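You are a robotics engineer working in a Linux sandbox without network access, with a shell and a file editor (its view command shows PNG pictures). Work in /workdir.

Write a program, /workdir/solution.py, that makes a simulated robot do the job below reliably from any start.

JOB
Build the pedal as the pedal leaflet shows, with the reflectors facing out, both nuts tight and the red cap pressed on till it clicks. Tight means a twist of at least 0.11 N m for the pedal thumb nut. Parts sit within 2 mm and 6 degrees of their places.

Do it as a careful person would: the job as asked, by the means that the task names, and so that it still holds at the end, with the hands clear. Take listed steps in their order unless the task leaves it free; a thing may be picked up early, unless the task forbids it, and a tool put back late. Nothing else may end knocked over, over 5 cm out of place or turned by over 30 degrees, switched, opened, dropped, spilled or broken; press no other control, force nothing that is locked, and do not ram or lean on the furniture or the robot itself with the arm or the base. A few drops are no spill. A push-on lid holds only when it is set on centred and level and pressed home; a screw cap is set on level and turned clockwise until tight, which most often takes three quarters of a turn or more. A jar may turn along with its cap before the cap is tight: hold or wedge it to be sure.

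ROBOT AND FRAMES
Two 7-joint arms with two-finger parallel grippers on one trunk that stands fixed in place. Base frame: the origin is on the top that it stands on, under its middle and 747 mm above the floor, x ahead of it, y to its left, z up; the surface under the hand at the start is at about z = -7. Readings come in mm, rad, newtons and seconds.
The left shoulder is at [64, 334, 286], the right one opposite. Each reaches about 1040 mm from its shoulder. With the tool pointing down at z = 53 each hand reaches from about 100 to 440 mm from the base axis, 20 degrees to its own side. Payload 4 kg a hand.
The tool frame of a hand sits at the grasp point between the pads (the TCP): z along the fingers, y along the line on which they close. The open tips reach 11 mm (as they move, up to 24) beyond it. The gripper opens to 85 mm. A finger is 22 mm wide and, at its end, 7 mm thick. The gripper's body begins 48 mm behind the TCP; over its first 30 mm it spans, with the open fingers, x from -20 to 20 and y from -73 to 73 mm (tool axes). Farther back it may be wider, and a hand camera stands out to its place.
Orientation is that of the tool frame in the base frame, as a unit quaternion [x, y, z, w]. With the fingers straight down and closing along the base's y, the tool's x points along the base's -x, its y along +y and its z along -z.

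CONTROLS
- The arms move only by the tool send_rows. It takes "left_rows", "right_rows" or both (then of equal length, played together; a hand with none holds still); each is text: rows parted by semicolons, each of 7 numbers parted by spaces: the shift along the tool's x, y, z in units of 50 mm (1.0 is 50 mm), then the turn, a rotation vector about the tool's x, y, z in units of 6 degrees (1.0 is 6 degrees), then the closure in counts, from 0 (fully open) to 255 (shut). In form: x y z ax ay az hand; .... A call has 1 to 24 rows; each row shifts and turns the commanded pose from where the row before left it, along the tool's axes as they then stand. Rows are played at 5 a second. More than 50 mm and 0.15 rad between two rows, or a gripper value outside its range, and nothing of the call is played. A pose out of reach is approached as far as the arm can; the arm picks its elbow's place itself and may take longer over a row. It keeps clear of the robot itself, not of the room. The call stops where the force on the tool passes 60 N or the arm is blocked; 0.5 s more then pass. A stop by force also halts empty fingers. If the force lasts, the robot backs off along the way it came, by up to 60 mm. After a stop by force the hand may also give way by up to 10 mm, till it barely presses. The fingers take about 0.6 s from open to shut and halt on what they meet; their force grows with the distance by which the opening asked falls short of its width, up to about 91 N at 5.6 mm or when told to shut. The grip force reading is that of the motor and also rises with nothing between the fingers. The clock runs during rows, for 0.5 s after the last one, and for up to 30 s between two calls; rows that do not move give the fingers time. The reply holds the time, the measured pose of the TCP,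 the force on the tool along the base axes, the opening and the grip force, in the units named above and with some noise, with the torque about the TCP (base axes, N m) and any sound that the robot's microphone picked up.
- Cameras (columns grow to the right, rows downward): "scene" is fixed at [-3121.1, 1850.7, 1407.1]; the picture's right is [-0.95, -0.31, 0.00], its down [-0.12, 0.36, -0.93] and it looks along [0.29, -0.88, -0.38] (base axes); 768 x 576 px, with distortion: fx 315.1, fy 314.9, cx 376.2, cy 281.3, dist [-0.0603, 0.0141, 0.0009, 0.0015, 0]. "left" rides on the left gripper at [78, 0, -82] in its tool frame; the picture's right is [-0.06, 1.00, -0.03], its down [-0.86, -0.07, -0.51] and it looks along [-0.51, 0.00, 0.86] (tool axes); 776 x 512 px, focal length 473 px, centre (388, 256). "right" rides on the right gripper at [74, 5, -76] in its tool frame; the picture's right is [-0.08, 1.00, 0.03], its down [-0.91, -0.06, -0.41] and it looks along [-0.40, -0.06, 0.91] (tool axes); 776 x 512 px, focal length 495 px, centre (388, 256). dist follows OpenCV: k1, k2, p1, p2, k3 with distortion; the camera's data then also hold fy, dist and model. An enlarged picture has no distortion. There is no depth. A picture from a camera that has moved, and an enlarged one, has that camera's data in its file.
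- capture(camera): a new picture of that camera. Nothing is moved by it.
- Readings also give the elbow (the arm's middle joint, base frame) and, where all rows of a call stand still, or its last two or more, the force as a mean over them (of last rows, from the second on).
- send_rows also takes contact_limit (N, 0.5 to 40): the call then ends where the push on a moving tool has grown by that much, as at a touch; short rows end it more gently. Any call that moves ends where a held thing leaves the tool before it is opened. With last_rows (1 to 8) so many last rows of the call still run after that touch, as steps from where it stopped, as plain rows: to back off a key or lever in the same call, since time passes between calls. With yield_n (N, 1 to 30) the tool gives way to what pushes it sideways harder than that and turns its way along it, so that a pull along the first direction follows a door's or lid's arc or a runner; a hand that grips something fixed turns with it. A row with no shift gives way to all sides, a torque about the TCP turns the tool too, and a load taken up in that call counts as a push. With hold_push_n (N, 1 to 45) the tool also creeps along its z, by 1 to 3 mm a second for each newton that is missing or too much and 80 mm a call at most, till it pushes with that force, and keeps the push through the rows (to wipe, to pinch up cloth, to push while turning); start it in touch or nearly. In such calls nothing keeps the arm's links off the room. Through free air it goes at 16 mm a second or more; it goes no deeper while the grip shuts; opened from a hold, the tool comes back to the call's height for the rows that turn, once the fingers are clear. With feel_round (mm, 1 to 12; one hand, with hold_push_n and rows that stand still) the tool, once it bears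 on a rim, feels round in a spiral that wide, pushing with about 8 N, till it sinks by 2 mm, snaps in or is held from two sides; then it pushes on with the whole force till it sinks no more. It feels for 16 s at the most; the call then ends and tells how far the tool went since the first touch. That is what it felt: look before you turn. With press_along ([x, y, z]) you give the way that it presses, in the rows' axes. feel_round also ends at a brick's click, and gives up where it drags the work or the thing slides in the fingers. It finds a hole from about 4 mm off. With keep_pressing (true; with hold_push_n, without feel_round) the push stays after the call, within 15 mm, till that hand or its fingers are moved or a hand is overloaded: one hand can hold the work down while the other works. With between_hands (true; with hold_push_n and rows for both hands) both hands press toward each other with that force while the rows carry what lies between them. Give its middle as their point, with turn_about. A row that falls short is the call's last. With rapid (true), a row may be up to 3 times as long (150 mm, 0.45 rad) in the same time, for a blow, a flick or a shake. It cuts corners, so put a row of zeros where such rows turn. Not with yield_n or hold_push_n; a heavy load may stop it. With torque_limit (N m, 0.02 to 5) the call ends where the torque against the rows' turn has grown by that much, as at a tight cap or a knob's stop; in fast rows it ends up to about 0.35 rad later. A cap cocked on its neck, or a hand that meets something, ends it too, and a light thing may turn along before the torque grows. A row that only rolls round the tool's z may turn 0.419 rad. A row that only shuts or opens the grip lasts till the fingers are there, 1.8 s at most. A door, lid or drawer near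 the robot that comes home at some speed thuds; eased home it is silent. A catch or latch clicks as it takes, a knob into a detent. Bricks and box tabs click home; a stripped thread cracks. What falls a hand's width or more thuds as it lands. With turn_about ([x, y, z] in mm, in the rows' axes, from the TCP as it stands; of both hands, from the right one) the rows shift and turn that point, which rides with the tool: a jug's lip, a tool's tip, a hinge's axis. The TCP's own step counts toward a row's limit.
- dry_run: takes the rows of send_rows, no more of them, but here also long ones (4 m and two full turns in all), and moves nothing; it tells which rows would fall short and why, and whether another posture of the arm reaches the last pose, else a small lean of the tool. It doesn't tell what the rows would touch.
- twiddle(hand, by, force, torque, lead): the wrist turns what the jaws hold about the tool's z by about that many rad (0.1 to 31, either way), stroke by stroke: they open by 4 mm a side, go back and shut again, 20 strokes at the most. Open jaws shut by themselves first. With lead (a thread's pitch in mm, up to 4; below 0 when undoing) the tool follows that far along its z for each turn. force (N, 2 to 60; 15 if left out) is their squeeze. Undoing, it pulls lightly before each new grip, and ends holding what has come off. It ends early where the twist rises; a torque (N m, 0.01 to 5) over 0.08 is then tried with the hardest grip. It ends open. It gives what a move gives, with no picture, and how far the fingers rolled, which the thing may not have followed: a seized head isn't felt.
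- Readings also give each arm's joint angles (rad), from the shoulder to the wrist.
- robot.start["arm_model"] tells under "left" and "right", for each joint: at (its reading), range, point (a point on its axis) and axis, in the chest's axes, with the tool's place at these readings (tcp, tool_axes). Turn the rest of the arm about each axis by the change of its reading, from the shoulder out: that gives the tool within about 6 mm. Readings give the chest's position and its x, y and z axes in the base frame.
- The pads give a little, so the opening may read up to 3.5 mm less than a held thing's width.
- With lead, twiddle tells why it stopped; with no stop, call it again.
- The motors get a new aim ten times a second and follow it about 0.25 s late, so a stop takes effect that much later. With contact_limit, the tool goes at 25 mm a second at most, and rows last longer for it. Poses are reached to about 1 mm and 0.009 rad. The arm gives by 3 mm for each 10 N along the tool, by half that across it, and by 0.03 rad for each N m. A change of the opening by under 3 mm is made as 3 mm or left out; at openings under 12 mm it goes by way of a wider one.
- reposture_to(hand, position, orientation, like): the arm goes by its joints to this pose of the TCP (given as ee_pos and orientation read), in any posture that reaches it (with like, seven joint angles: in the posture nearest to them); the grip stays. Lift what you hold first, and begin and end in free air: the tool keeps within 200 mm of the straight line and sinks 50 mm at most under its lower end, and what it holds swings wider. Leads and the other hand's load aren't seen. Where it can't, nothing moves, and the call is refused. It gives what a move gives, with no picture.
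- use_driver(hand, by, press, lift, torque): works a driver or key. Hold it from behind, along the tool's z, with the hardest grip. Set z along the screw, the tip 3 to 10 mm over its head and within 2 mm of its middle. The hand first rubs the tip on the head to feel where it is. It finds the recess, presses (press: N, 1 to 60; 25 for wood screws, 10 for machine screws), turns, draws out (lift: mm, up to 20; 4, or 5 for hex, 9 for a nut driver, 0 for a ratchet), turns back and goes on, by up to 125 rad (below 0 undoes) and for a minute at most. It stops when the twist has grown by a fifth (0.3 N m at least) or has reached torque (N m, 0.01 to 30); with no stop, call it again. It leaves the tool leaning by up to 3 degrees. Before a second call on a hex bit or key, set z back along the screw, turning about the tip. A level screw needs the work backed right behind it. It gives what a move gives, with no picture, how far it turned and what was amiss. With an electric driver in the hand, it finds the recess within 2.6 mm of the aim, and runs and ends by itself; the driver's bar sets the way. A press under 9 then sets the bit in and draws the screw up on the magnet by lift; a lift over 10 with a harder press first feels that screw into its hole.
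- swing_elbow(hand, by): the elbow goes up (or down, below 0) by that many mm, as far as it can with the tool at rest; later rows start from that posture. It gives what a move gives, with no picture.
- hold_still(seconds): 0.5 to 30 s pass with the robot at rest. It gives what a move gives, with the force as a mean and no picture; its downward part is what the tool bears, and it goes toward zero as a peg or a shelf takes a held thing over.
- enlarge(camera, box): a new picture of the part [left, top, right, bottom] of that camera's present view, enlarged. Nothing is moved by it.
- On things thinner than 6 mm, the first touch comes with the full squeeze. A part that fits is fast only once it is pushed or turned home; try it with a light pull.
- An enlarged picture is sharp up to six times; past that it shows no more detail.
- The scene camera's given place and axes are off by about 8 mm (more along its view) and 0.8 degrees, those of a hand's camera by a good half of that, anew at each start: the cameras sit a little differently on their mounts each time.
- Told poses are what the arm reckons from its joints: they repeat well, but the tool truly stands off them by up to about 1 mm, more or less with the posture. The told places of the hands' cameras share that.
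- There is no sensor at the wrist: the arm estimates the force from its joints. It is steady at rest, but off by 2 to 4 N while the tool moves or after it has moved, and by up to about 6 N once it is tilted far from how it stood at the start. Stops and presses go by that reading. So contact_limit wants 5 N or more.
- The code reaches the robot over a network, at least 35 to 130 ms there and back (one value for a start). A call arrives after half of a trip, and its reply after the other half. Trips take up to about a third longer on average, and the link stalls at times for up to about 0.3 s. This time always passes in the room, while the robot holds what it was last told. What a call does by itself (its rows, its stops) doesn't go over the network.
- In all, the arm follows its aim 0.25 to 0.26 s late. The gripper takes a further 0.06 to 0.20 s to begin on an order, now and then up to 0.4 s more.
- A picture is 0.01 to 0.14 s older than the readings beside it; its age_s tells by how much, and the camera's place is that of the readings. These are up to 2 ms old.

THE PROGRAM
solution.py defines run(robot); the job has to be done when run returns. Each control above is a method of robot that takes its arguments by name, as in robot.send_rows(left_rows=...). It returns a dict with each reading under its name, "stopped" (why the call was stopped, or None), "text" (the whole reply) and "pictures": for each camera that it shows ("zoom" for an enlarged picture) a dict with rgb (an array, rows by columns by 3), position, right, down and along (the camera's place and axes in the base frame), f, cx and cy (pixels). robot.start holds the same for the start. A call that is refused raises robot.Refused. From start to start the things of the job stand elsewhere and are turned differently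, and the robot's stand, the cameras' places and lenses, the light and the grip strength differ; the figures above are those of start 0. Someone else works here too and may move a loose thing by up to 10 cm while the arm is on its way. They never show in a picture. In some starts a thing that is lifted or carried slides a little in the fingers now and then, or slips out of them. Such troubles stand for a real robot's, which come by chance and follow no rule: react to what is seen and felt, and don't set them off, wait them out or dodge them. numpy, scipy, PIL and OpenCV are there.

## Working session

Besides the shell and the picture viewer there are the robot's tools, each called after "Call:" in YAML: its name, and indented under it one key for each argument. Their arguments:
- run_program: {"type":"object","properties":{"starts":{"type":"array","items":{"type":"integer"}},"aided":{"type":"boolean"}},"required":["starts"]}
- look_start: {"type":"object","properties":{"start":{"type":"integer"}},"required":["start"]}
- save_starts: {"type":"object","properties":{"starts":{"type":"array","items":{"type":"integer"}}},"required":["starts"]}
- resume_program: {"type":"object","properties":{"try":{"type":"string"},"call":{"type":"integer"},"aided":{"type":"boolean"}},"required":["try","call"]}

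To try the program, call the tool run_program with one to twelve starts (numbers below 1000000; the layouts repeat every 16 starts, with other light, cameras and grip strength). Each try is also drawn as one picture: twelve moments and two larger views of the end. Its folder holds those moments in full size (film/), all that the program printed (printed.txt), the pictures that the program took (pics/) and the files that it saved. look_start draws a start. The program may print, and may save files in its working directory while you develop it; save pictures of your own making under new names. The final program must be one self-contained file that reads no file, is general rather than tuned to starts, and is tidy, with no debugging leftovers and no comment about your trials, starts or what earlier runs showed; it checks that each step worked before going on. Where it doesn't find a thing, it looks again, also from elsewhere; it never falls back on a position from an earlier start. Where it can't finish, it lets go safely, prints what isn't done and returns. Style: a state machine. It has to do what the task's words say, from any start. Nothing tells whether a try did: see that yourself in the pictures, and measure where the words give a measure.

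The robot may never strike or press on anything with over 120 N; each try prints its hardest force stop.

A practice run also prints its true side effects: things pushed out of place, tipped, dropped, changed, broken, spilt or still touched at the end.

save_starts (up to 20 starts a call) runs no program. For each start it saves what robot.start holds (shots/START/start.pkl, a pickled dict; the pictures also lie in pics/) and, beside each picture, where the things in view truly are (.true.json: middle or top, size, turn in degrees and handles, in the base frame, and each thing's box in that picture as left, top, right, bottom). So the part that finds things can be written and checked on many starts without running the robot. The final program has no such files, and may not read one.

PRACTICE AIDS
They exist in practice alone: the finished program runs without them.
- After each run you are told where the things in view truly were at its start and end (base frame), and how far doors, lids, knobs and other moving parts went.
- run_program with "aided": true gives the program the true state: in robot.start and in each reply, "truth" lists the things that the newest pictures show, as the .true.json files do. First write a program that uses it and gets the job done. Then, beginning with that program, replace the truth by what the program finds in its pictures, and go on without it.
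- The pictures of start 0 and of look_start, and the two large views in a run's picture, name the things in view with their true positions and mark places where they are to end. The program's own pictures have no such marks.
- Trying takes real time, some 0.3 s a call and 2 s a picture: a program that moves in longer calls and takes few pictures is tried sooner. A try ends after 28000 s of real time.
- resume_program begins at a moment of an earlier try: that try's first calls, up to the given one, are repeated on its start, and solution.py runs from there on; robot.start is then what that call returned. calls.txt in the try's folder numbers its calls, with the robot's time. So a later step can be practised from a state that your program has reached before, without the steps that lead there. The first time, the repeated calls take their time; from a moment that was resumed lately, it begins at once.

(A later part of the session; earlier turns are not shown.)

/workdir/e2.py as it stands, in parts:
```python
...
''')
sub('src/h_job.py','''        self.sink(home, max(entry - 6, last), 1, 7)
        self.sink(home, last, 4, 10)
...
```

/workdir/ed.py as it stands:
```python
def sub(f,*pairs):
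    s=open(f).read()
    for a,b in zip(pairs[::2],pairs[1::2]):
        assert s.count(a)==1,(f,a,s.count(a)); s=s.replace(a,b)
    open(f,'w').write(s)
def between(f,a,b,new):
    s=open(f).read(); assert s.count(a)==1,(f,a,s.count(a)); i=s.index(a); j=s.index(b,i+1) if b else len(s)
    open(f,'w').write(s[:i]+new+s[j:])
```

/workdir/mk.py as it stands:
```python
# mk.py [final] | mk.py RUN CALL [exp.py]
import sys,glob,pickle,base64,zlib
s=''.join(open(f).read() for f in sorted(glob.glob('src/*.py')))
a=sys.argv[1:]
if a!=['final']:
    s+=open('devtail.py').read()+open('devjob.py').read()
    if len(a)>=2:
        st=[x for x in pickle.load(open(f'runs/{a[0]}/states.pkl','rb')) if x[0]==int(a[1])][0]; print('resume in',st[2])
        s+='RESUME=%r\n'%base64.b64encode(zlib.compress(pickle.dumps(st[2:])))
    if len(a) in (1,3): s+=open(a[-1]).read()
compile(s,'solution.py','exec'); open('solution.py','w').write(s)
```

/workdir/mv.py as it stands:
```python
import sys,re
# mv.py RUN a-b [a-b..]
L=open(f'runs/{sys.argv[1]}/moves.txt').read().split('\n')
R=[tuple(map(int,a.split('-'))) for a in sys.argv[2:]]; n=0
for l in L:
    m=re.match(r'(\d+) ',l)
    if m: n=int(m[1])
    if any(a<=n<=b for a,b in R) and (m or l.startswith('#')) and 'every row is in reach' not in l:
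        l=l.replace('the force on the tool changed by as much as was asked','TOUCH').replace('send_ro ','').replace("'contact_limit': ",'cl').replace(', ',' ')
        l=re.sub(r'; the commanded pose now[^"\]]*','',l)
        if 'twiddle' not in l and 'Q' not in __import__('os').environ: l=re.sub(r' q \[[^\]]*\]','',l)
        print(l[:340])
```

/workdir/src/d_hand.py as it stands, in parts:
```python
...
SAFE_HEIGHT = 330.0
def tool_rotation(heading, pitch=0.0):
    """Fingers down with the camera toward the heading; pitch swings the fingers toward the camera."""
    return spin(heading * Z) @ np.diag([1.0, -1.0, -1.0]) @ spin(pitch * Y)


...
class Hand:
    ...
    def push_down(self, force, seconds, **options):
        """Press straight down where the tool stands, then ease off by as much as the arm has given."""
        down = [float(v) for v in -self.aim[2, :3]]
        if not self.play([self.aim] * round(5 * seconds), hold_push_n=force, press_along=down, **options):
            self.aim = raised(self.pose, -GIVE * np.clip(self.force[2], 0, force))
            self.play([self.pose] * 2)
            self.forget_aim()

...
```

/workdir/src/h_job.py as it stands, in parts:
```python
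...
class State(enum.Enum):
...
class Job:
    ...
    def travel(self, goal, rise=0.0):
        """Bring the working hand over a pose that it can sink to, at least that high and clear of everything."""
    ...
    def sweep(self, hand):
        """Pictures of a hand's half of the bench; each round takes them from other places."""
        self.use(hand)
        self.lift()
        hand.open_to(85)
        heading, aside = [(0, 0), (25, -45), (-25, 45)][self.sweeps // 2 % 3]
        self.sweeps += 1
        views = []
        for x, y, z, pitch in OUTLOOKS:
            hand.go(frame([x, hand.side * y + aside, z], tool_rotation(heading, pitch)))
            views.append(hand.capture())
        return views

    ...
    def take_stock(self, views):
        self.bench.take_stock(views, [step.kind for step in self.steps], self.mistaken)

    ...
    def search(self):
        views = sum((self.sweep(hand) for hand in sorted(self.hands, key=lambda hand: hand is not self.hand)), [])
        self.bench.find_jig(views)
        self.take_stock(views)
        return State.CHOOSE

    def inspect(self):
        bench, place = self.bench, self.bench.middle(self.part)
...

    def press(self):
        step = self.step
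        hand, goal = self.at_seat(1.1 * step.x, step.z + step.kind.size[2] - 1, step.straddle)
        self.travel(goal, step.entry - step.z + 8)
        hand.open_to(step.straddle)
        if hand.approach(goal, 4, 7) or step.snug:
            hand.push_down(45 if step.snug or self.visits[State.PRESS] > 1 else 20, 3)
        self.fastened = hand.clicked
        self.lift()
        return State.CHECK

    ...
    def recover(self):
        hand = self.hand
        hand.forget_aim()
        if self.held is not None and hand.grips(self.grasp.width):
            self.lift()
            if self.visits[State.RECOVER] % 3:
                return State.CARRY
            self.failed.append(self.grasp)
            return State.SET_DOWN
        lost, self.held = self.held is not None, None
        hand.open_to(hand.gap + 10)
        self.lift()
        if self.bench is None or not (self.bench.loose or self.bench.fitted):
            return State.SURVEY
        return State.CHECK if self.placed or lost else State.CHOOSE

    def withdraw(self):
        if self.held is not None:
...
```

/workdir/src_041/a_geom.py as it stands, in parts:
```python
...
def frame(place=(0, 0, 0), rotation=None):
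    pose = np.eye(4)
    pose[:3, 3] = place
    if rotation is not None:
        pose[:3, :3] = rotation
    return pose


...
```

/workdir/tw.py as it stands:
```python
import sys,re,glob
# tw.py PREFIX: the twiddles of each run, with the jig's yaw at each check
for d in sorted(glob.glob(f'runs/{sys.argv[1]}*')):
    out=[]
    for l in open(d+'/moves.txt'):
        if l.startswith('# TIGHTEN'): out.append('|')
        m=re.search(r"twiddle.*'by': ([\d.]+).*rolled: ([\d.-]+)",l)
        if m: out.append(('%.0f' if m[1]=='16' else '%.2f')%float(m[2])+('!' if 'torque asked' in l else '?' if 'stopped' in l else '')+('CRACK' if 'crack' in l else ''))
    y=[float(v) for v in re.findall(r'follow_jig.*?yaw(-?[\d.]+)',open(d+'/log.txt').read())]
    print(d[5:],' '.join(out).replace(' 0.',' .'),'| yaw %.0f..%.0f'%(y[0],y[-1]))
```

```bash
cd /workdir; grep -A14 "^INSERT first thumb" runs/055_start7007/log.txt | cut -c1-150; C=$(grep "^TIGHTEN first" runs/055_start7007/log.txt | awk '{print $6}'); Q=1 python3 mv.py 055_start7007 $C-$((C+30)) | sed -E "s/'force': 20 //; s/'lead': 0.8//; s/the twist at the wrist//" | cut -c1-230
```

```text
INSERT first thumb nut call 303 t562
TIGHTEN first thumb nut call 307 t569
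CHECK first thumb nut call 320 t751
    follow_jig #57 0.1s jig m0.18 [ 212.04 -219.02   50.55] yaw-91.8 tilt[ 0. -0.] sz0.005
  >> check: the left arm can't follow the planned way
RECOVER first thumb nut call 329 t759
CHECK first thumb nut call 330 t760
    follow_jig #58 0.1s jig m0.13 [ 208.83 -218.47   50.56] yaw-90.5 tilt[ 0. -0.] sz0.003
  >> check: the left arm can't follow the planned way
RECOVER first thumb nut call 339 t768
CHECK first thumb nut call 340 t770
    follow_jig #59 0.1s jig m0.19 [ 212.81 -219.3    50.54] yaw-93.3 tilt[ 0. -0.] sz0.002
  >> check: the left arm can't follow the planned way
RECOVER first thumb nut call 349 t779
CHECK first thumb nut call 350 t780
307 t569 l 3 179  [210.9 -245.6 167.0] F [-0.6 0.3 -0.9] g 25.2 0.1 q [ 1.05  0.86 -0.58  1.12  0.45  1.28 -0.  ] 
# TIGHTEN
309 t570 l 3 179  [211.3 -246.7 166.8] F [-1.5 0.2 0.3] g 25.2 0.1 q [ 1.05  0.86 -0.58  1.11  0.45  1.28 -0.  ] 
310 t572 l 5 179 {cl8} [211.0 -246.2 146.2] F [-0.2 0.1 0.7] g 25.2 0.1 q [ 1.05  0.89 -0.58  1.13  0.46  1.25 -0.01] 
311 t633 twiddle l 1  {'by': 16 'torque': 0.060500000000000005 } [210.7 -246.5 144.3] F [0.3 0.2 0.3] g 25.5 0.0 q [ 0.94  0.98 -0.91  1.13  0.74  1.33  2.79] ['fingers rolled: 15.533' 'strokes: 6']
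312 t638 l 22 178 {cl8} [210.3 -246.6 146.8] F [0.4 0.6 0.3] g 25.5 0.0 q [ 1.19  0.83 -0.26  1.14  0.2   1.2   0.15] 
313 t706 twiddle l 1  {'by': 16 'torque': 0.060500000000000005 } [210.0 -246.8 145.5] F [0.1 0.8 1.6] g 26.1 0.1 q [ 0.95  0.97 -0.86  1.13  0.7   1.33  2.82] ['fingers rolled: 15.533' 'strokes: 6']
314 t711 l 22 177 {cl8} [210.4 -246.8 146.7] F [0.4 0.3 1.1] g 26.1 0.1 q [ 1.22  0.83 -0.2   1.14  0.16  1.19  0.18] 
315 t725 twiddle l 1  {'by': 16 'torque': 0.060500000000000005 } [210.2 -247.0 146.2] F [-0.6 -1.1 0.2] g 26.4 0.1 q [ 1.25  0.82 -0.13  1.14  0.1   1.19 -0.14] ['fingers rolled: 0.559' 'strokes: 2' 'stopped:  rose to the torque a
316 t726 l 3 176 {cl8} [211.5 -245.4 145.7] F [0.7 1.2 0.6] g 26.4 0.1 q [ 1.21  0.82 -0.21  1.15  0.17  1.19  0.17] 
317 t738 twiddle l 1  {'by': 0.3 'torque': 0.22 } [210.9 -246.7 146.5] F [0.4 -0.3 1.1] g 26.4 0.0 q [ 1.19  0.83 -0.27  1.15  0.21  1.19  0.36] ['fingers rolled: 0.017' 'strokes: 2' 'stopped:  rose to the torque asked for']
318 t738 l 2 176 {cl8} [211.1 -246.6 146.1] F [0.0 -0.4 0.5] g 26.4 0.1 q [ 1.21  0.83 -0.22  1.15  0.17  1.19  0.16] 
319 t750 twiddle l 1  {'by': 0.3 'torque': 0.22 } [210.4 -246.8 146.3] F [-0.1 -0.2 0.2] g 25.5 0.1 q [ 1.2   0.83 -0.25  1.15  0.2   1.19  0.28] ['fingers rolled: 0.035' 'strokes: 2' 'stopped:  rose to the torque asked for']
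320 t751 l 3 178  [210.2 -247.1 167.0] F [-0.9 0.1 0.7] g 25.5 0.1 q [ 1.2   0.81 -0.26  1.11  0.2   1.24  0.28] 
# CHECK
322 t754 l 11 75  [210.5 -245.6 186.9] F [0.5 0.3 0.8] g 59.7 0.0 q [ 1.1   0.82 -0.47  1.08  0.35  1.31  1.09] 
323 enlarge pic 57
324 dry_run left hand would fall short: row 19 20 21 (row 19: joint 4 6 at its end (1 is at the shoulder); short by 6.0 mm and 0.07 rad; no clear posture reaches the last pose from here; it does with the tool turned by [-0.175 -0.
326 t758 l 14 75  [240.4 71.6 329.9] F [-0.1 -0.1 0.5] g 59.7 0.1 q [ 0.79  0.02 -0.17  1.76  0.01  1.35 -0.01] 
327 t759 repostu l 1   [241.2 72.4 329.7] F [-0.6 0.0 0.4] g 59.7 0.2 q [ 0.79  0.02 -0.17  1.76  0.01  1.35 -0.01] 
328 dry_run left hand would fall short: row 10 (row 10: joint 4 at its end (1 is at the shoulder); short by 6.0 mm and 0.017 rad; no clear posture reaches the last pose from here; it does with the tool turned by [-0.175 -0.192 -0.
329 dry_run left hand would fall short: row 9 10 11 12 (row 9: joint 4 6 at its end (1 is at the shoulder); short by 26.0 mm and 0.07 rad; no clear posture reaches the last pose from here; it does with the tool turned by [-0.175 -
# RECOVER
330 t760 l 1 46  [241.2 72.3 329.8] F [-0.6 0.1 0.5] g 69.6 0.0 q [ 0.79  0.02 -0.17  1.76  0.01  1.35 -0.01] 
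# CHECK
332 t764 l 11 75  [209.9 -246.9 186.9] F [-1.2 0.5 0.8] g 59.7 0.1 q [ 1.21  0.79 -0.23  1.07  0.17  1.29 -0.45] 
333 enlarge pic 58
334 dry_run left hand would fall short: row 8 9 (row 8: joint 4 at its end (1 is at the shoulder); short by 7.0 mm and 0.035 rad; no clear posture reaches the last pose from here; it does with the tool turned by [-0.175 -0.192 -0.
336 t767 l 11 75  [242.2 73.1 330.4] F [-0.4 -0.6 1.0] g 59.7 0.0 q [ 0.73  0.03 -0.22  1.76  0.    1.36  0.02] 
337 t768 repostu l 1   [241.7 72.4 330.1] F [-0.8 0.5 1.6] g 59.7 0.0 q [ 0.73  0.03 -0.22  1.76  0.    1.36  0.01] 
```

```bash
cd /workdir && C=$(grep "^INSERT upper" runs/055_start7002/log.txt | head -1| awk '{print $5}'); python3 mv.py 055_start7002 $((C+1))-$((C+34)) | sed -E "s/'press_along': \[[^]]*\]//" | cut -c1-210
```

```text
128 t251 l 3 210  [225.5 16.0 148.4] F [0.0 -1.4 0.2] g 17.6 18.1 
129 t254 l 12 210 {cl7} [225.2 16.4 137.6] F [-0.1 2.2 0.4] g 17.6 17.9 
130 t255 l 2 210 {cl10} [225.2 16.4 132.0] F [0.0 2.6 0.9] g 17.6 17.7 
131 t256 l 1 174  [225.3 15.9 131.9] F [0.2 -0.5 -0.2] g 26.6 0.0 
132 t258 l 4 174  [224.8 15.8 164.6] F [1.3 -1.1 -3.1] g 26.6 0.0 
# PRESS
134 t259 l 3 174  [224.8 15.9 164.4] F [1.3 -1.0 -3.1] g 26.6 0.0 
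135 t260 l 1 216  [224.8 15.9 164.4] F [1.1 -1.1 -3.1] g 13.0 0.2 
136 t263 l 9 216 {cl7} [224.6 16.2 137.5] F [1.2 0.0 -0.4] g 13.0 0.0 ["stopped in row 9 (left hand): TOUCH"]
137 t267 l 15 216 {'hold_push_n': 45 } [225.2 16.0 136.5] F [-5.4 7.1 42.1] g 12.2 18.6 
138 t268 l 2 216  [225.3 15.9 135.1] F [0.8 -0.7 -1.0] g 17.3 12.7 ['stopped in row 2 (left hand): the held thing left the tool; the commanded pose is now the measured one']
139 t270 l 3 216  [224.9 16.2 163.8] F [0.5 -1.1 -3.9] g 17.3 17.9 
# CHECK
141 t272 l 7 75  [225.6 16.6 167.4] F [0.6 -1.3 -0.3] g 60.5 0.1 
142 enlarge pic 31
# SQUARE
144 t276 l 7 145  [225.3 17.3 164.3] F [-0.2 -1.3 -0.4] g 36.4 0.1 
145 t278 l 9 145 {cl8} [225.1 17.7 118.9] F [0.0 -2.2 0.8] g 36.4 0.1 
146 t279 l 1 193  [225.1 17.6 119.1] F [0.1 -2.1 1.1] g 24.5 17.6 
147 t285 l 24 193  [225.3 17.6 119.1] F [-0.6 -1.1 0.2] g 24.5 18.1 
148 t286 l 1 145  [225.3 17.6 119.1] F [-0.2 -1.5 0.1] g 36.7 0.0 
149 t287 l 4 145  [225.0 16.9 163.5] F [0.4 -1.9 -0.6] g 36.7 0.0 
# PRESS
151 t289 l 3 145  [225.0 16.9 163.4] F [0.4 -1.8 -0.6] g 36.7 0.2 
152 t290 l 1 216  [225.1 17.0 163.3] F [0.4 -1.9 -0.6] g 13.0 0.0 
153 t293 l 9 216 {cl7} [224.8 17.6 137.4] F [0.5 0.1 0.1] g 13.0 0.0 ["stopped in row 9 (left hand): TOUCH"]
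154 t294 l 15 216 {'hold_push_n': 45 } [225.3 16.7 131.2] F [-0.5 -0.3 1.0] g 9.7 3.6 ['stops so far: 1 the hardest at 84 N' 'stopped in row 6 (left hand): the force on the tool passed its limit at 84 N (the re
155 t295 l 4 216  [225.5 17.2 161.8] F [1.8 -1.6 -2.8] g 13.0 0.0 ['stops so far: 1 the hardest at 84 N' 'stopped in row 3 (left hand): the held thing left the tool; the commanded pose is now the measured one']
156 t296 l 2 216  [225.4 16.8 164.2] F [2.0 -1.4 -2.9] g 13.0 0.0 ['stops so far: 1 the hardest at 84 N']
# CHECK
158 t299 l 7 75  [224.5 16.8 167.1] F [0.0 -1.6 -1.6] g 60.1 0.1 ['stops so far: 1 the hardest at 84 N']
159 enlarge pic 32
# CHOOSE
# PICK
161 t305 l 19 75  [141.5 635.1 329.7] F [2.2 -1.7 -1.3] g 60.1 0.0 ['stops so far: 1 the hardest at 84 N']
```

```bash
cd /workdir && python3 - <<'EOF'
from ed import *
sub('src/h_job.py',
'''        views = []
        for aside in (-90, 90):
            self.travel(frame([260, bench.jig[1, 3] + aside, SAFE_HEIGHT], tool_rotation(0, 12)))
''','''        views, within_reach = [], hand.side * np.clip(hand.side * bench.jig[1, 3], -110, 380)
        for aside in (-90, 90):
            self.travel(frame([260, within_reach + aside, SAFE_HEIGHT], tool_rotation(0, 12)))
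''',
'''        self.take_stock(views)
        return State.CHOOSE

    def inspect''','''        self.take_stock(views)
        return State.CHECK if self.placed else State.CHOOSE

    def inspect''',
'''            return State.SURVEY
        return State.CHECK if''','''            return State.SURVEY
        if self.placed and self.visits[State.RECOVER] % 4 == 0:
            return State.SEARCH
        return State.CHECK if''',
'''    def press(self):
        step = self.step
''','''    def press(self):
        """The force is raised in stages, so that a part which slides easily doesn't come home with a blow."""
        step = self.step
''',
'''            hand.push_down(45 if step.snug or self.visits[State.PRESS] > 1 else 20, 3)
''','''            for force in (20, 33, 45) if step.snug or self.visits[State.PRESS] > 1 else (20,):
                hand.push_down(force, 3)
''')
EOF
awk 'length>120{print FILENAME": "FNR}' src/*.py; python3 mk.py 055_start7007 320
```

```text
resume in check
```

Call:
resume_program:
  try: "055_start7007"
  call: 320
  aided: false

```text
start 7007: the program ran to its end; ended at 1064 s after 99 calls; force stops 0; side effects: none; picture: runs/056_start7007/film.png
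truly, at the start (base frame, mm): rubber tread block middle [362.0, -40.0, 41.0], turned 91.0 degrees; rubber tread block middle [265.0, -349.0, 41.0], turned 66.0 degrees; pedal end plate middle [317.0, -437.0, 23.0], turned -65.0 degrees; pedal thumb nut middle [377.0, -426.0, 6.0], turned 156.0 degrees; dust cap middle [295.0, -507.0, 17.0], turned 2.0 degrees; pedal leaflet middle [532.0, -517.0, 136.0], turned -94.0 degrees; cassette leaflet middle [581.0, 4.0, 136.0], turned -91.0 degrees; pedal board middle [264.0, -221.0, 12.0], turned -91.0 degrees; pedal spindle in its jig middle [211.0, -220.0, 67.0], turned -91.0 degrees
truly, at the end (base frame, mm): pedal barrel middle [221.0, -220.0, 80.0], turned 4.0 degrees; rubber tread block middle [230.0, -193.0, 80.0], turned 70.0 degrees; rubber tread block middle [211.0, -247.0, 80.0], turned -109.0 degrees; pedal reflector middle [233.0, -185.0, 79.0], turned 69.0 degrees; pedal end plate middle [221.0, -219.0, 112.0], turned 70.0 degrees; pedal thumb nut middle [212.0, -245.0, 120.0], turned 112.0 degrees; pedal thumb nut middle [229.0, -195.0, 120.0], turned 161.0 degrees; dust cap middle [220.0, -220.0, 120.0], turned 148.0 degrees
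check: the jig was not where it had been
The first thumb nut is home.
The second thumb nut is home.
pick: the red cap is no longer under the fingers
The red cap is home.
The pedal is built.
```

```bash
cd /workdir && python3 tw.py 056; cat > exp10.py <<'EOF'

def experiment(job, robot):
    job.steps = job.steps[:1]
    return 'press'
EOF
python3 mk.py 055_start7002 132 exp10.py
```

```text
056_start7007 | 16 16 0! .30 .30 .02! .00! | yaw -89..-110
resume in press
```

Call:
resume_program:
  try: "055_start7002"
  call: 132
  aided: false

```text
start 7002: the program ran to its end; ended at 294 s after 18 calls; force stops 0; side effects: none; picture: runs/057_start7002/film.png
truly, at the start (base frame, mm): pedal thumb nut middle [438.0, -80.0, -2.0], turned 160.0 degrees; pedal leaflet middle [572.0, -254.0, 114.0], turned -94.0 degrees; cassette leaflet middle [595.0, 245.0, 114.0], turned -90.0 degrees; pedal board middle [280.0, 17.0, 4.0], turned -90.0 degrees; pedal spindle in its jig middle [226.0, 17.0, 62.0], turned -90.0 degrees
truly, at the end (base frame, mm): pedal bearing middle [226.0, 16.0, 104.0], turned -112.0 degrees; pedal barrel middle [225.0, 17.0, 75.0], turned -131.0 degrees; rubber tread block middle [192.0, 183.0, 34.0], turned 116.0 degrees; pedal end plate middle [344.0, -210.0, 16.0], turned 95.0 degrees; pedal thumb nut middle [438.0, -80.0, -2.0], turned 160.0 degrees; pedal thumb nut middle [318.0, -266.0, 9.0], turned 84.0 degrees
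The upper bearing is home.
The pedal is built.
```

```bash
cd /workdir && python3 mv.py 057_start7002 1-60 | sed -E "s/'press_along': \[[^]]*\]//" | grep -E "hold_push|^#" | cut -c1-170
```

```text
5 t266 l 15 216 {'hold_push_n': 20 } [225.6 16.2 136.8] F [-1.8 4.0 20.3] g 14.0 1.4 
7 t271 l 15 216 {'hold_push_n': 33 } [225.9 15.8 131.4] F [-1.8 1.5 22.7] g 10.8 8.3 
9 t276 l 15 216 {'hold_push_n': 45 } [226.2 15.5 131.3] F [-4.6 5.3 45.5] g 13.0 8.9 
# CHECK
# CHOOSE
# WITHDRAW
# PARK
```

```bash
cd /workdir && python3 mk.py final && wc -l solution.py && python3 -m py_compile solution.py && awk 'length>120' solution.py | wc -l && grep -n "open(\|imwrite\|pickle\|truth" solution.py | head
```

```text
2113 solution.py
0
```

```bash
cd /workdir && cat src/h_job.py
```

```text
# --------------------------------------------------------------------------- the job

# Where the tool stands to look over its half of the bench: x, y toward its own side, z and pitch.
OUTLOOKS = [(280, 470, 340, 22), (260, 400, 310, 5), (280, 280, 340, 22),
            (260, 210, 310, 5), (280, 90, 340, 22), (260, 20, 310, 5)]
SQUEEZE = 4.0
NUT_TIGHT, NUT_PITCH = 0.11, 0.8
SURE, PLAIN = 0.3, 0.45  # merits of a sighting that counts, and of one that needs no second look
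PATIENCE = 60


class State(enum.Enum):
    SURVEY = "learn the cameras, the board, the jig and the loose parts"
    CHOOSE = "choose a part for the leaflet's next step"
    SEARCH = "look over the whole bench again"
    INSPECT = "look closely at a doubtful part from two sides"
    PICK = "take the part"
    SLIDE = "slide a hemmed-in part into the open"
    SET_DOWN = "stand the part on the board, to take it in another way"
    CARRY = "bring the part over its seat and measure both"
    INSERT = "feel the part into its seat and let go"
    CHECK = "see whether the part is home"
    PRESS = "press the part home with the finger tips"
    SQUARE = "set a tread block or the barrel straight"
    TIGHTEN = "screw a nut down"
    RECOVER = "get clear after a mishap"
    WITHDRAW = "take the hands away"
    DONE = "stop"


class Job:
    """The state machine. Each state is a method of the same name that returns the next state."""

    def __init__(self, robot):
        self.robot = robot
        self.hands = [Hand(robot, "right"), Hand(robot, "left")]
        self.hand = self.hands[1]
        self.bench = None
        self.steps = list(LEAFLET)
        self.mistaken, self.sweeps = [], 0
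        self.part = self.studied = self.grasp = self.held = None
        self.begin_step()

    def begin_step(self):
        self.visits = dict.fromkeys(State, 0)
        self.failed, self.surprises = [], 0
        self.placed = self.fastened = False

    @property
    def step(self):
        return self.steps[0]

    def run(self, state=State.SURVEY):
        while state is not State.DONE:
            self.visits[state] += 1
            if sum(self.visits.values()) > PATIENCE:
                state = State.WITHDRAW
            state = self.attempt(getattr(self, state.name.lower())) or State.RECOVER
        if self.steps:
            print("Not done:", ", ".join(step.title for step in self.steps))
        else:
            print("The pedal is built.")

    def attempt(self, action):
        try:
            return action()
        except (Trouble, self.robot.Refused) as trouble:
            print(f"{action.__name__}: {trouble}")
            return None

    # ---- getting about

    def terrain(self):
        return Terrain(self.bench, self.bench.pedal() + self.bench.loose)

    def load(self):
        """Points of the held part in the tool frame."""
        return np.zeros((0, 3)) if self.held is None else self.bench.points(Part(self.step.kind, self.held))

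    def lift(self):
        """Rise till the hand and what it holds are clear of everything on the bench."""
        hand = self.hand
        if self.bench is None:
            clear = raised(hand.aim, max(0, SAFE_HEIGHT - hand.aim[2, 3]))
        else:
            clear = self.terrain().aloft(hand.aim, self.load())
        if self.placed and self.held is not None:
            if hand.approach(clear, 5, 15):
                self.let_go()
                raise Trouble(f"the {self.step.title} won't come off the jig")
            self.placed = False
        elif clear[2, 3] > hand.aim[2, 3] + 2:
            hand.go(clear, step=15, slack=np.inf)
            if hand.miss(clear) > 3 and self.bench is not None:
                self.rise_aside(clear[2, 3])

    def rise_aside(self, top):
        """Where the way straight up is barred, as by a shoulder, first draw back along the fingers or step aside."""
        hand, terrain, load = self.hand, self.terrain(), self.load()
        back = hand.aim @ frame((hand.aim[2, 3] - top) * Z)
        steps = [frame(distance * spin(angle * Z) @ X) @ hand.aim
                 for distance in (10, 25, 50, 100) for angle in range(0, 360, 45)]
        free = [at for at in steps if terrain.headroom(at, hand.gap) > 0 and terrain.over(carry(at, load), 4) > 0]
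        ways = [[pose, raised(pose, top - pose[2, 3])] for pose in (back, *free)]
        hand.go(*next(filter(hand.can_follow, ways), ways[0]), step=15, slack=np.inf)

    def travel(self, goal, rise=0.0):
        """Bring the working hand over a pose that it can sink to, at least that high and clear of everything."""
        hand, terrain, load = self.hand, self.terrain(), self.load()
        for twisted in sorted({hand.is_twisted(), True}):
            if twisted:
                ways = terrain.ways(hand, hand.resting(np.clip(bearing_of(hand.wrist(hand.aim)), -55, 55)), load)
                hand.go(*next(filter(hand.can_follow, ways), ways[0]))
                hand.straighten()
            for way in terrain.ways(hand, raised(goal, rise), load):
                if hand.can_follow([*way, goal]):
                    return hand.go(*way)
        hand.barred.append(goal)
        raise Trouble(f"the {hand.name} arm can't follow the planned way")

    def park(self):
        if self.bench is None:
            self.lift()
            self.hand.go(self.hand.parking)
        else:
            self.travel(self.hand.parking)
        if abs(self.hand.joints[2]) > 0.8:
            self.hand.straighten()

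    def use(self, hand):
        """One hand works at a time; the other waits beside its shoulder."""
        if hand is not self.hand:
            self.park()
        self.hand = hand

    def effort(self, hand, pose):
        """What it costs a hand to take up a pose."""
        return hand.strain(pose) + abs(hand.wound_heading(pose) - hand.wound_heading(hand.aim, hand.joints[6])) / 40

    def viewpoint(self, hand, place, headings=range(0, 360, 30)):
        """The easiest upright pose from which a hand's camera sees a place, at one of the headings if it can."""
        terrain, options = self.terrain(), []
        for heading, ahead, rise in itertools.product({*headings, *range(0, 360, 30)}, (0, 60, 120), (0, 60)):
            pose = raised(terrain.aloft(frame(place + 60 * Z, tool_rotation(heading)) @ frame(ahead * X)), rise)
            amiss = np.abs(wrap(np.array(headings) - heading)).min()
            cut_off = ramp(hand.pixels(pose, place)[1] / hand.picture_size[1], 0.9, 1.0)
            options.append((self.effort(hand, pose) + (ahead + rise) / 8 + amiss + 60 * cut_off, pose))
        options.sort(key=lambda option: option[0])
        return next((option for option in options if terrain.headroom(option[1], 85, roomy=True) > 0), (np.inf, None))

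    def stand_over(self, place, headings=range(0, 360, 30)):
        cost, pose = self.viewpoint(self.hand, place, headings)
        if not np.isfinite(cost):
            raise Trouble(f"the {self.hand.name} hand can't get to where it should look")
        self.travel(pose)

    def at_seat(self, x, z, gap):
        """A hand and its upright pose with the finger tips at a place on the jig, closing across the rods' line."""
        along = bearing_of(self.bench.jig[:3, 0])
        place = carry(self.bench.sized(self.bench.jig), [x, 0, z]) + tip_reach(gap) * Z
        options = itertools.product(self.hands, [frame(place, tool_rotation(along + half)) for half in (0, 180)])
        hand, pose = min(options, key=lambda option: self.effort(*option) + 8 * (option[0] is not self.hand))
        self.use(hand)
        return hand, pose

    # ---- looking

    def sweep(self, hand):
        """Pictures of a hand's half of the bench; each round takes them from other places."""
        self.use(hand)
        self.lift()
        hand.open_to(85)
        heading, aside = [(0, 0), (25, -45), (-25, 45)][self.sweeps // 2 % 3]
        self.sweeps += 1
        views = []
        for x, y, z, pitch in OUTLOOKS:
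            hand.go(frame([x, hand.side * y + aside, z], tool_rotation(heading, pitch)))
            views.append(hand.capture())
        return views

    def look_round(self, place, points):
        """Two close views of some points, from sides that lie well apart."""
        self.hand.open_to(85)
        self.stand_over(place)
        first = self.hand.zoom(points)
        self.stand_over(place, heading_of(self.hand.aim) + np.arange(120, 241, 30))
        return [first, self.hand.zoom(points)]

    def look_at_jig(self):
        """A close view in which the jig is measured anew. If it has gone, it is looked for from higher up."""
        hand, bench = self.hand, self.bench
        carried = [] if self.held is None else [Part(self.step.kind, hand.pose @ self.held)]
        view = hand.zoom(np.concatenate([bench.points(part) for part in bench.pedal() + carried]))
        if bench.follow_jig(view, carried):
            return view
        views, within_reach = [], hand.side * np.clip(hand.side * bench.jig[1, 3], -110, 380)
        for aside in (-90, 90):
            self.travel(frame([260, within_reach + aside, SAFE_HEIGHT], tool_rotation(0, 12)))
            views.append(hand.capture())
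        bench.find_jig(views)
        raise Trouble("the jig was not where it had been")

    def sight_load(self, view):
        seen = self.bench.find_in_hand(view, self.step.kind, self.held)
        if not self.hand.grips(self.grasp.width):
            raise Trouble(f"the {self.step.kind.name} has left the fingers")
        if seen.merit > 0.15:
            self.held = seen.pose

    def take_stock(self, views):
        self.bench.take_stock(views, [step.kind for step in self.steps], self.mistaken)

    def update(self, seen):
        """Replace the chosen part by a newer sighting of it."""
        self.bench.loose = [part for part in self.bench.loose if part is not self.part] + [seen]
        self.part = seen

    def calibrate(self):
        """Learn where the cameras sit, and where the board and the jig stand. Returns the views of the bench."""
        self.bench, far, fingers = None, {}, {}
        for hand in self.hands:
            far[hand] = self.sweep(hand)
            fingers[hand] = far[hand][-1:]
            for gap in (50, 20):
                hand.open_to(gap)
                fingers[hand].append(hand.capture())
            hand.correction = fit_camera_to_fingers(fingers[hand])
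        views = sum(far.values(), [])
        board, scale, quality = find_board(views)
        if quality < SURE:
            raise Trouble("the board is not to be seen")
        bench = Bench(board, scale, [np.zeros(2)] + [hand.shoulder[:2] for hand in self.hands])
        for hand in self.hands:
            hand.white = bench.board_colour(far[hand])
        bench.map_table(views)
        bench.find_jig(views)
        self.bench, fits = bench, []
        for hand in self.hands[::-1]:
            self.use(hand)
            near = self.look_round(bench.jig[:3, 3] + ROD_TOP * Z, bench.points(Part(JIG, bench.jig)))
            hand.correction, *fitted = fit_camera_to_bench(fingers[hand], far[hand] + near, board, bench.jig, scale)
            fits.append(fitted)
        boards, jigs, scales = zip(*fits)
        if np.linalg.norm((jigs[0] - jigs[1])[:3, 3]) > 3 + self.visits[State.SURVEY]:
            raise Trouble("the two cameras disagree on where the jig stands")
        bench.board, bench.jig, bench.scale = halfway(*boards), halfway(*jigs), np.mean(scales)
        return views

    # ---- states

    def survey(self):
        self.take_stock(self.calibrate())
        return State.CHOOSE

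    def choose(self):
        if not self.steps:
            return State.WITHDRAW
        parts = [part for part in self.bench.loose if part.kind is self.step.kind]
        if not parts:
            return State.SEARCH
        if self.part not in parts:
            self.part = best_of(parts)
        return State.PICK if self.part.upright and self.part.merit > SURE and not self.failed else State.INSPECT

    def search(self):
        views = sum((self.sweep(hand) for hand in sorted(self.hands, key=lambda hand: hand is not self.hand)), [])
        self.bench.find_jig(views)
        self.take_stock(views)
        return State.CHECK if self.placed else State.CHOOSE

    def inspect(self):
        bench, place = self.bench, self.bench.middle(self.part)
        self.use(min(self.hands, key=lambda hand: self.viewpoint(hand, place)[0] + 4 * (hand is not self.hand)))
        surroundings = box_points(place - [45, 45, 10], place + [45, 45, 30], 90)
        seen = bench.study(self.look_round(place, surroundings), self.part)
        if seen.merit > SURE and not bench.crowds(seen, self.part):
            self.update(seen)
            self.studied = seen
            return State.PICK
        print(f"inspect: no {self.part.kind.name} is where one was thought to be")
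        self.mistaken.append(self.part)
        return State.CHECK if self.visits[State.INSERT] else State.SEARCH

    def pick(self):
        bench, planned = self.bench, self.part
        grasp = self.grasp = plan_grasp(planned, bench.seat(self.step), bench, self.hands, self.failed)
        if grasp is None:
            print(f"pick: there is no room to take the {planned.kind.name}")
            if self.placed or planned is not self.studied:
                return State.CHECK if self.placed else State.INSPECT
            self.mistaken.append(planned)
            return State.SEARCH
        hand, held = grasp.hand, inv(grasp.pose) @ planned.pose
        self.failed.append(grasp)
        self.use(hand)
        hand.counts = counts_of(grasp.opening)
        self.travel(grasp.pose)
        if grasp.pose[2, 2] > -0.98:
            hand.go(raised(grasp.pose, 55), step=20)
        views = [hand.zoom(bench.points(planned))]
        seen = bench.confirm(views[0], planned)
        if seen.merit > (SURE if planned is self.studied else PLAIN):
            self.update(seen)
        if self.part is planned or np.linalg.norm(bench.points(seen) - bench.points(planned), axis=1).max() > 3:
            self.surprises += 1
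            if self.surprises % 3:
                self.failed.pop()
            return State.PICK if self.part is seen and self.surprises % 3 else State.INSPECT
        hand.go(raised(seen.pose @ inv(held), 22 + planned.kind.size[2] / 4), step=20)
        views.append(hand.zoom(bench.points(seen)))
        seen = bench.refine(views, seen, 1, 0.5, 0, 1.5, bench.pedal())
        if bench.refine(views[1:], seen, 0.3, 0.3, 0, 0, bench.pedal()).merit < SURE / 2:
            raise Trouble(f"the {seen.kind.name} is no longer under the fingers")
        goal = seen.pose @ inv(held)
        if hand.approach(raised(goal, -1.5 * (grasp.purchase < 4)), 5, 8) and hand.miss(goal) > 3:
            raise Trouble(f"the fingers met something on their way to the {seen.kind.name}")
        offset = carry(inv(hand.pose), goal[:3, 3]) * [1, 0, 1]
        hand.open_to(grasp.width - SQUEEZE)
        if not hand.grips(grasp.width):
            raise Trouble(f"the fingers closed to {hand.gap:.1f} mm, not on the {seen.kind.name}")
        self.held = frame(offset) @ held
        if grasp.errand is Errand.SLIDE:
            return State.SLIDE
        self.lift()
        if not hand.grips(grasp.width):
            self.held = None
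            raise Trouble(f"the {seen.kind.name} slipped out as it was lifted")
        self.failed.pop()
        bench.loose.remove(self.part)
        return State.CARRY if grasp.errand is Errand.SEAT else State.SET_DOWN

    def let_go(self):
        self.hand.open_to(self.grasp.width + 8)
        self.held = None
        self.lift()

    def slide(self):
        hand = self.hand
        hand.play([raised(hand.aim, 2)])
        hand.approach(self.grasp.goal, 3, 10)
        hand.approach(raised(hand.aim, -2), 1, 5)
        self.update(Part(self.step.kind, hand.pose @ self.held, 1.0))
        self.let_go()
        if np.linalg.norm((hand.pose - self.grasp.goal)[:2, 3]) < 10:
            self.failed.pop()
        return State.INSPECT

    def set_down(self):
        hand, bench, kind = self.hand, self.bench, self.step.kind
        self.sight_load(hand.zoom(carry(hand.pose, self.load())))
        spots = list(free_spots(bench, bench.pedal() + bench.loose))
        plan = setting_down(self.grasp, kind, self.held, bench.scale, self.terrain(), spots)
        if plan is None:
            raise Trouble(f"there is no place to stand the {kind.name}")
        goal = plan[1]
        self.travel(goal)
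        if hand.approach(raised(goal, 4), 5, 8):
            hand.barred.append(goal)
            raise Trouble(f"something is in the way where the {kind.name} was to stand")
        hand.approach(raised(goal, -1), 1, 5)
        self.update(Part(kind, goal @ self.held, 1.0))
        self.let_go()
        return State.CHOOSE

    def carry(self):
        bench, grasp, step = self.bench, self.grasp, self.step
        plan = seating(grasp, step.kind, self.held, bench.seat(step), bench.scale, self.terrain())
        if plan:
            self.travel(plan[1])
            view = self.look_at_jig()
            self.sight_load(view)
            if step.kind is REFLECTOR:
                bench.follow_block(view, step.x, [Part(step.kind, view.tool @ self.held)])
            plan = seating(grasp, step.kind, self.held, bench.seat(step), bench.scale, self.terrain())
        if not plan:
            return State.SET_DOWN
        grasp.goal = plan[1]
        return State.INSERT

    def insert(self):
        hand, step, home, scale = self.hand, self.step, self.grasp.goal, self.bench.scale
        entry = scale * (step.entry - step.z)
        headroom = self.terrain().headroom(home, self.grasp.width, self.grasp.width + 8)
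        last = max(scale * (step.rest - step.z), 1 - headroom)
        hand.clicked, self.placed = False, True
        hand.go(raised(home, entry + 4), step=10)
        self.sink(home, max(entry - 6, last), leeway=2, pace=1, limit=7)
        self.sink(home, last, leeway=3.5, pace=4, limit=10)
        strayed = np.linalg.norm((hand.pose - home)[:2, 3]) > 3.5
        if strayed and not step.snug:
            raise Trouble(f"the {step.title} went down beside its seat")
        if step.kind is BARREL:
            self.push_over_bearing(raised(hand.pose, home[2, 3] - hand.pose[2, 3]) if strayed else home)
        self.let_go()
        if strayed:
            return State.CHECK
        return State.TIGHTEN if step.kind is NUT else State.PRESS if step.snug else State.CHECK

    def sink(self, home, level, leeway, pace, limit):
        """Lower the held part to a level over its seat. Where it sticks, push; where that fails, feel round."""
        hand = self.hand
        for feeling in ({}, {"feel_round": 3}) * 3:
            above = hand.aim[2, 3] - home[2, 3]
            if above > level:
                hand.approach(raised(hand.aim, level - 1 - above), pace, limit)
            stuck_at = hand.pose[2, 3] - home[2, 3]
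            if stuck_at < level + leeway:
                return
            hand.push_down(12 if feeling else 9, 1, **feeling)
            if feeling and hand.pose[2, 3] - home[2, 3] > max(stuck_at - 1.5, level + leeway):
                raise Trouble(f"the {self.step.title} stops {stuck_at:.1f} mm above its seat")

    def push_over_bearing(self, home):
        """Try places ever farther round the barrel's seat, till a firm push sends it down."""
        hand = self.hand
        for count in range(12):
            aim = frame(0.45 * np.sqrt(count) * spin(137.5 * count * Z) @ X) @ home
            hand.play([raised(hand.aim, 2), raised(aim, 9.5)])
            if hand.approach(raised(aim, -1), 2, 7):
                hand.push_down(25, 1.6)
            if hand.pose[2, 3] - home[2, 3] < 3.5:
                return

    def check(self):
        bench, step = self.bench, self.step
        bench.loose = [part for part in bench.loose if part is not self.part]
        seat = bench.seat(step)
        top = carry(bench.sized(seat), step.kind.size * Z)
        self.hand.counts = counts_of(60)
        side = (-1) ** self.visits[State.CHECK]
        for aslant, enough in ((35 * side, PLAIN), (-35 * side, SURE if self.visits[State.INSERT] else PLAIN)):
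            self.stand_over(top, bearing_of(seat[:3, 0]) + aslant + np.array([0] if step.x else [0, 180]))
            view = self.look_at_jig()
            seen = bench.find_on_jig(view, step)
            if seen.merit > enough:
                break
        else:
            print(f"check: the {step.title} is not on the jig")
            self.placed = False
            return State.SEARCH
        off = inv(bench.seat(step)) @ seen.pose
        right_way = off[0, 0] > 0 and off[2, 2] > 0
        leeway = min(1.0 + 0.5 * self.visits[State.CHECK], 2.5)
        if right_way and off[2, 3] < leeway and (self.fastened or step.kind not in (NUT, CAP)):
            if step.kind is REFLECTOR and abs(bench.follow_block(view, step.x, [seen])) > 3.5:
                return State.SQUARE
            bench.fitted.append(Part(step.kind, inv(bench.jig) @ bench.seat(step)))
            print(f"The {self.steps.pop(0).title} is home.")
            self.begin_step()
            return State.CHOOSE
        print(f"check: the {step.title} stands {off[2, 3]:.1f} mm high" + ", the wrong way round" * (not right_way))
        remedy = State.TIGHTEN if step.kind is NUT else State.PRESS
        if step.snug and step.kind is not CAP and self.visits[remedy] < 5 * self.visits[State.INSERT]:
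            return State.SQUARE
        if right_way and self.visits[remedy] < 2 * self.visits[State.INSERT]:
            return remedy
        if right_way and off[2, 3] < 2.5:
            return remedy if self.visits[remedy] < 5 else State.WITHDRAW
        self.update(seen)
        return State.PICK

    def press(self):
        """The force is raised in stages, so that a part which slides easily doesn't come home with a blow."""
        step = self.step
        hand, goal = self.at_seat(1.1 * step.x, step.z + step.kind.size[2] - 1, step.straddle)
        self.travel(goal, step.entry - step.z + 8)
        hand.open_to(step.straddle)
        if hand.approach(goal, 4, 7) or step.snug:
            for force in (20, 33, 45) if step.snug or self.visits[State.PRESS] > 1 else (20,):
                hand.push_down(force, 3)
        self.fastened = hand.clicked
        self.lift()
        return State.CHECK

    def square(self):
        kind, x = (BLOCK, np.sign(self.step.x) * (ROD_X + 4)) if self.step.x else (BARREL, 0)
        width = self.bench.scale * kind.size[1]
        hand, goal = self.at_seat(x, BODY_TOP - 12, width)
        hand.counts = counts_of(width + 12)
        self.travel(goal)
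        if hand.approach(goal, 5, 8):
            raise Trouble(f"the fingers met something beside the {kind.name}")
        hand.open_to(width - SQUEEZE)
        if kind is BARREL:
            hand.play([frame(1.6 * np.sin(np.pi * t) * spin(900 * t * Z) @ X) @ goal for t in np.linspace(0, 1, 24)])
        hand.open_to(width + 12)
        self.lift()
        return State.PRESS if kind is BARREL else State.CHECK

    def tighten(self):
        """Spin the nut down till it begins to bear. Finish in strokes too short to swing the jig round,
        till twice the twist that is needed has been felt two times running."""
        gap = self.bench.scale * NUT.size[0] + 8
        hand, grip = self.at_seat(self.step.x, SPINDLE_TOP + 0.5, gap)

        def resists(angle, torque):
            if hand.approach(grip, 5, 8):
                raise Trouble("the fingers met something beside the nut")
            return hand.twiddle(by=angle, force=20, torque=torque, lead=NUT_PITCH)

        self.fastened = False
        self.travel(grip)
        hand.open_to(gap)
        for share in (0.55, 0.7, 1.0):
            if self.fastened or not any(resists(16, share * NUT_TIGHT) for _ in range(7)):
                break
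            self.fastened = any(resists(0.3, 2 * NUT_TIGHT) and resists(0.3, 2 * NUT_TIGHT) for _ in range(8))
        self.lift()
        return State.CHECK

    def recover(self):
        hand = self.hand
        hand.forget_aim()
        if self.held is not None and hand.grips(self.grasp.width):
            self.lift()
            if self.visits[State.RECOVER] % 3:
                return State.CARRY
            self.failed.append(self.grasp)
            return State.SET_DOWN
        lost, self.held = self.held is not None, None
        hand.open_to(hand.gap + 10)
        self.lift()
        if self.bench is None or not (self.bench.loose or self.bench.fitted):
            return State.SURVEY
        if self.placed and self.visits[State.RECOVER] % 4 == 0:
            return State.SEARCH
        return State.CHECK if self.placed or lost else State.CHOOSE

    def withdraw(self):
        if self.held is not None:
            self.attempt(self.lift)
            self.attempt(self.set_down)
        if self.held is not None:
            self.attempt(self.lower_and_let_go)
        self.attempt(self.park)
        return State.DONE

    def lower_and_let_go(self):
        self.hand.approach(raised(self.hand.aim, self.bench.table_z - self.hand.aim[2, 3]), 5, 6)
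        self.let_go()


def run(robot):
    Job(robot).run()
```

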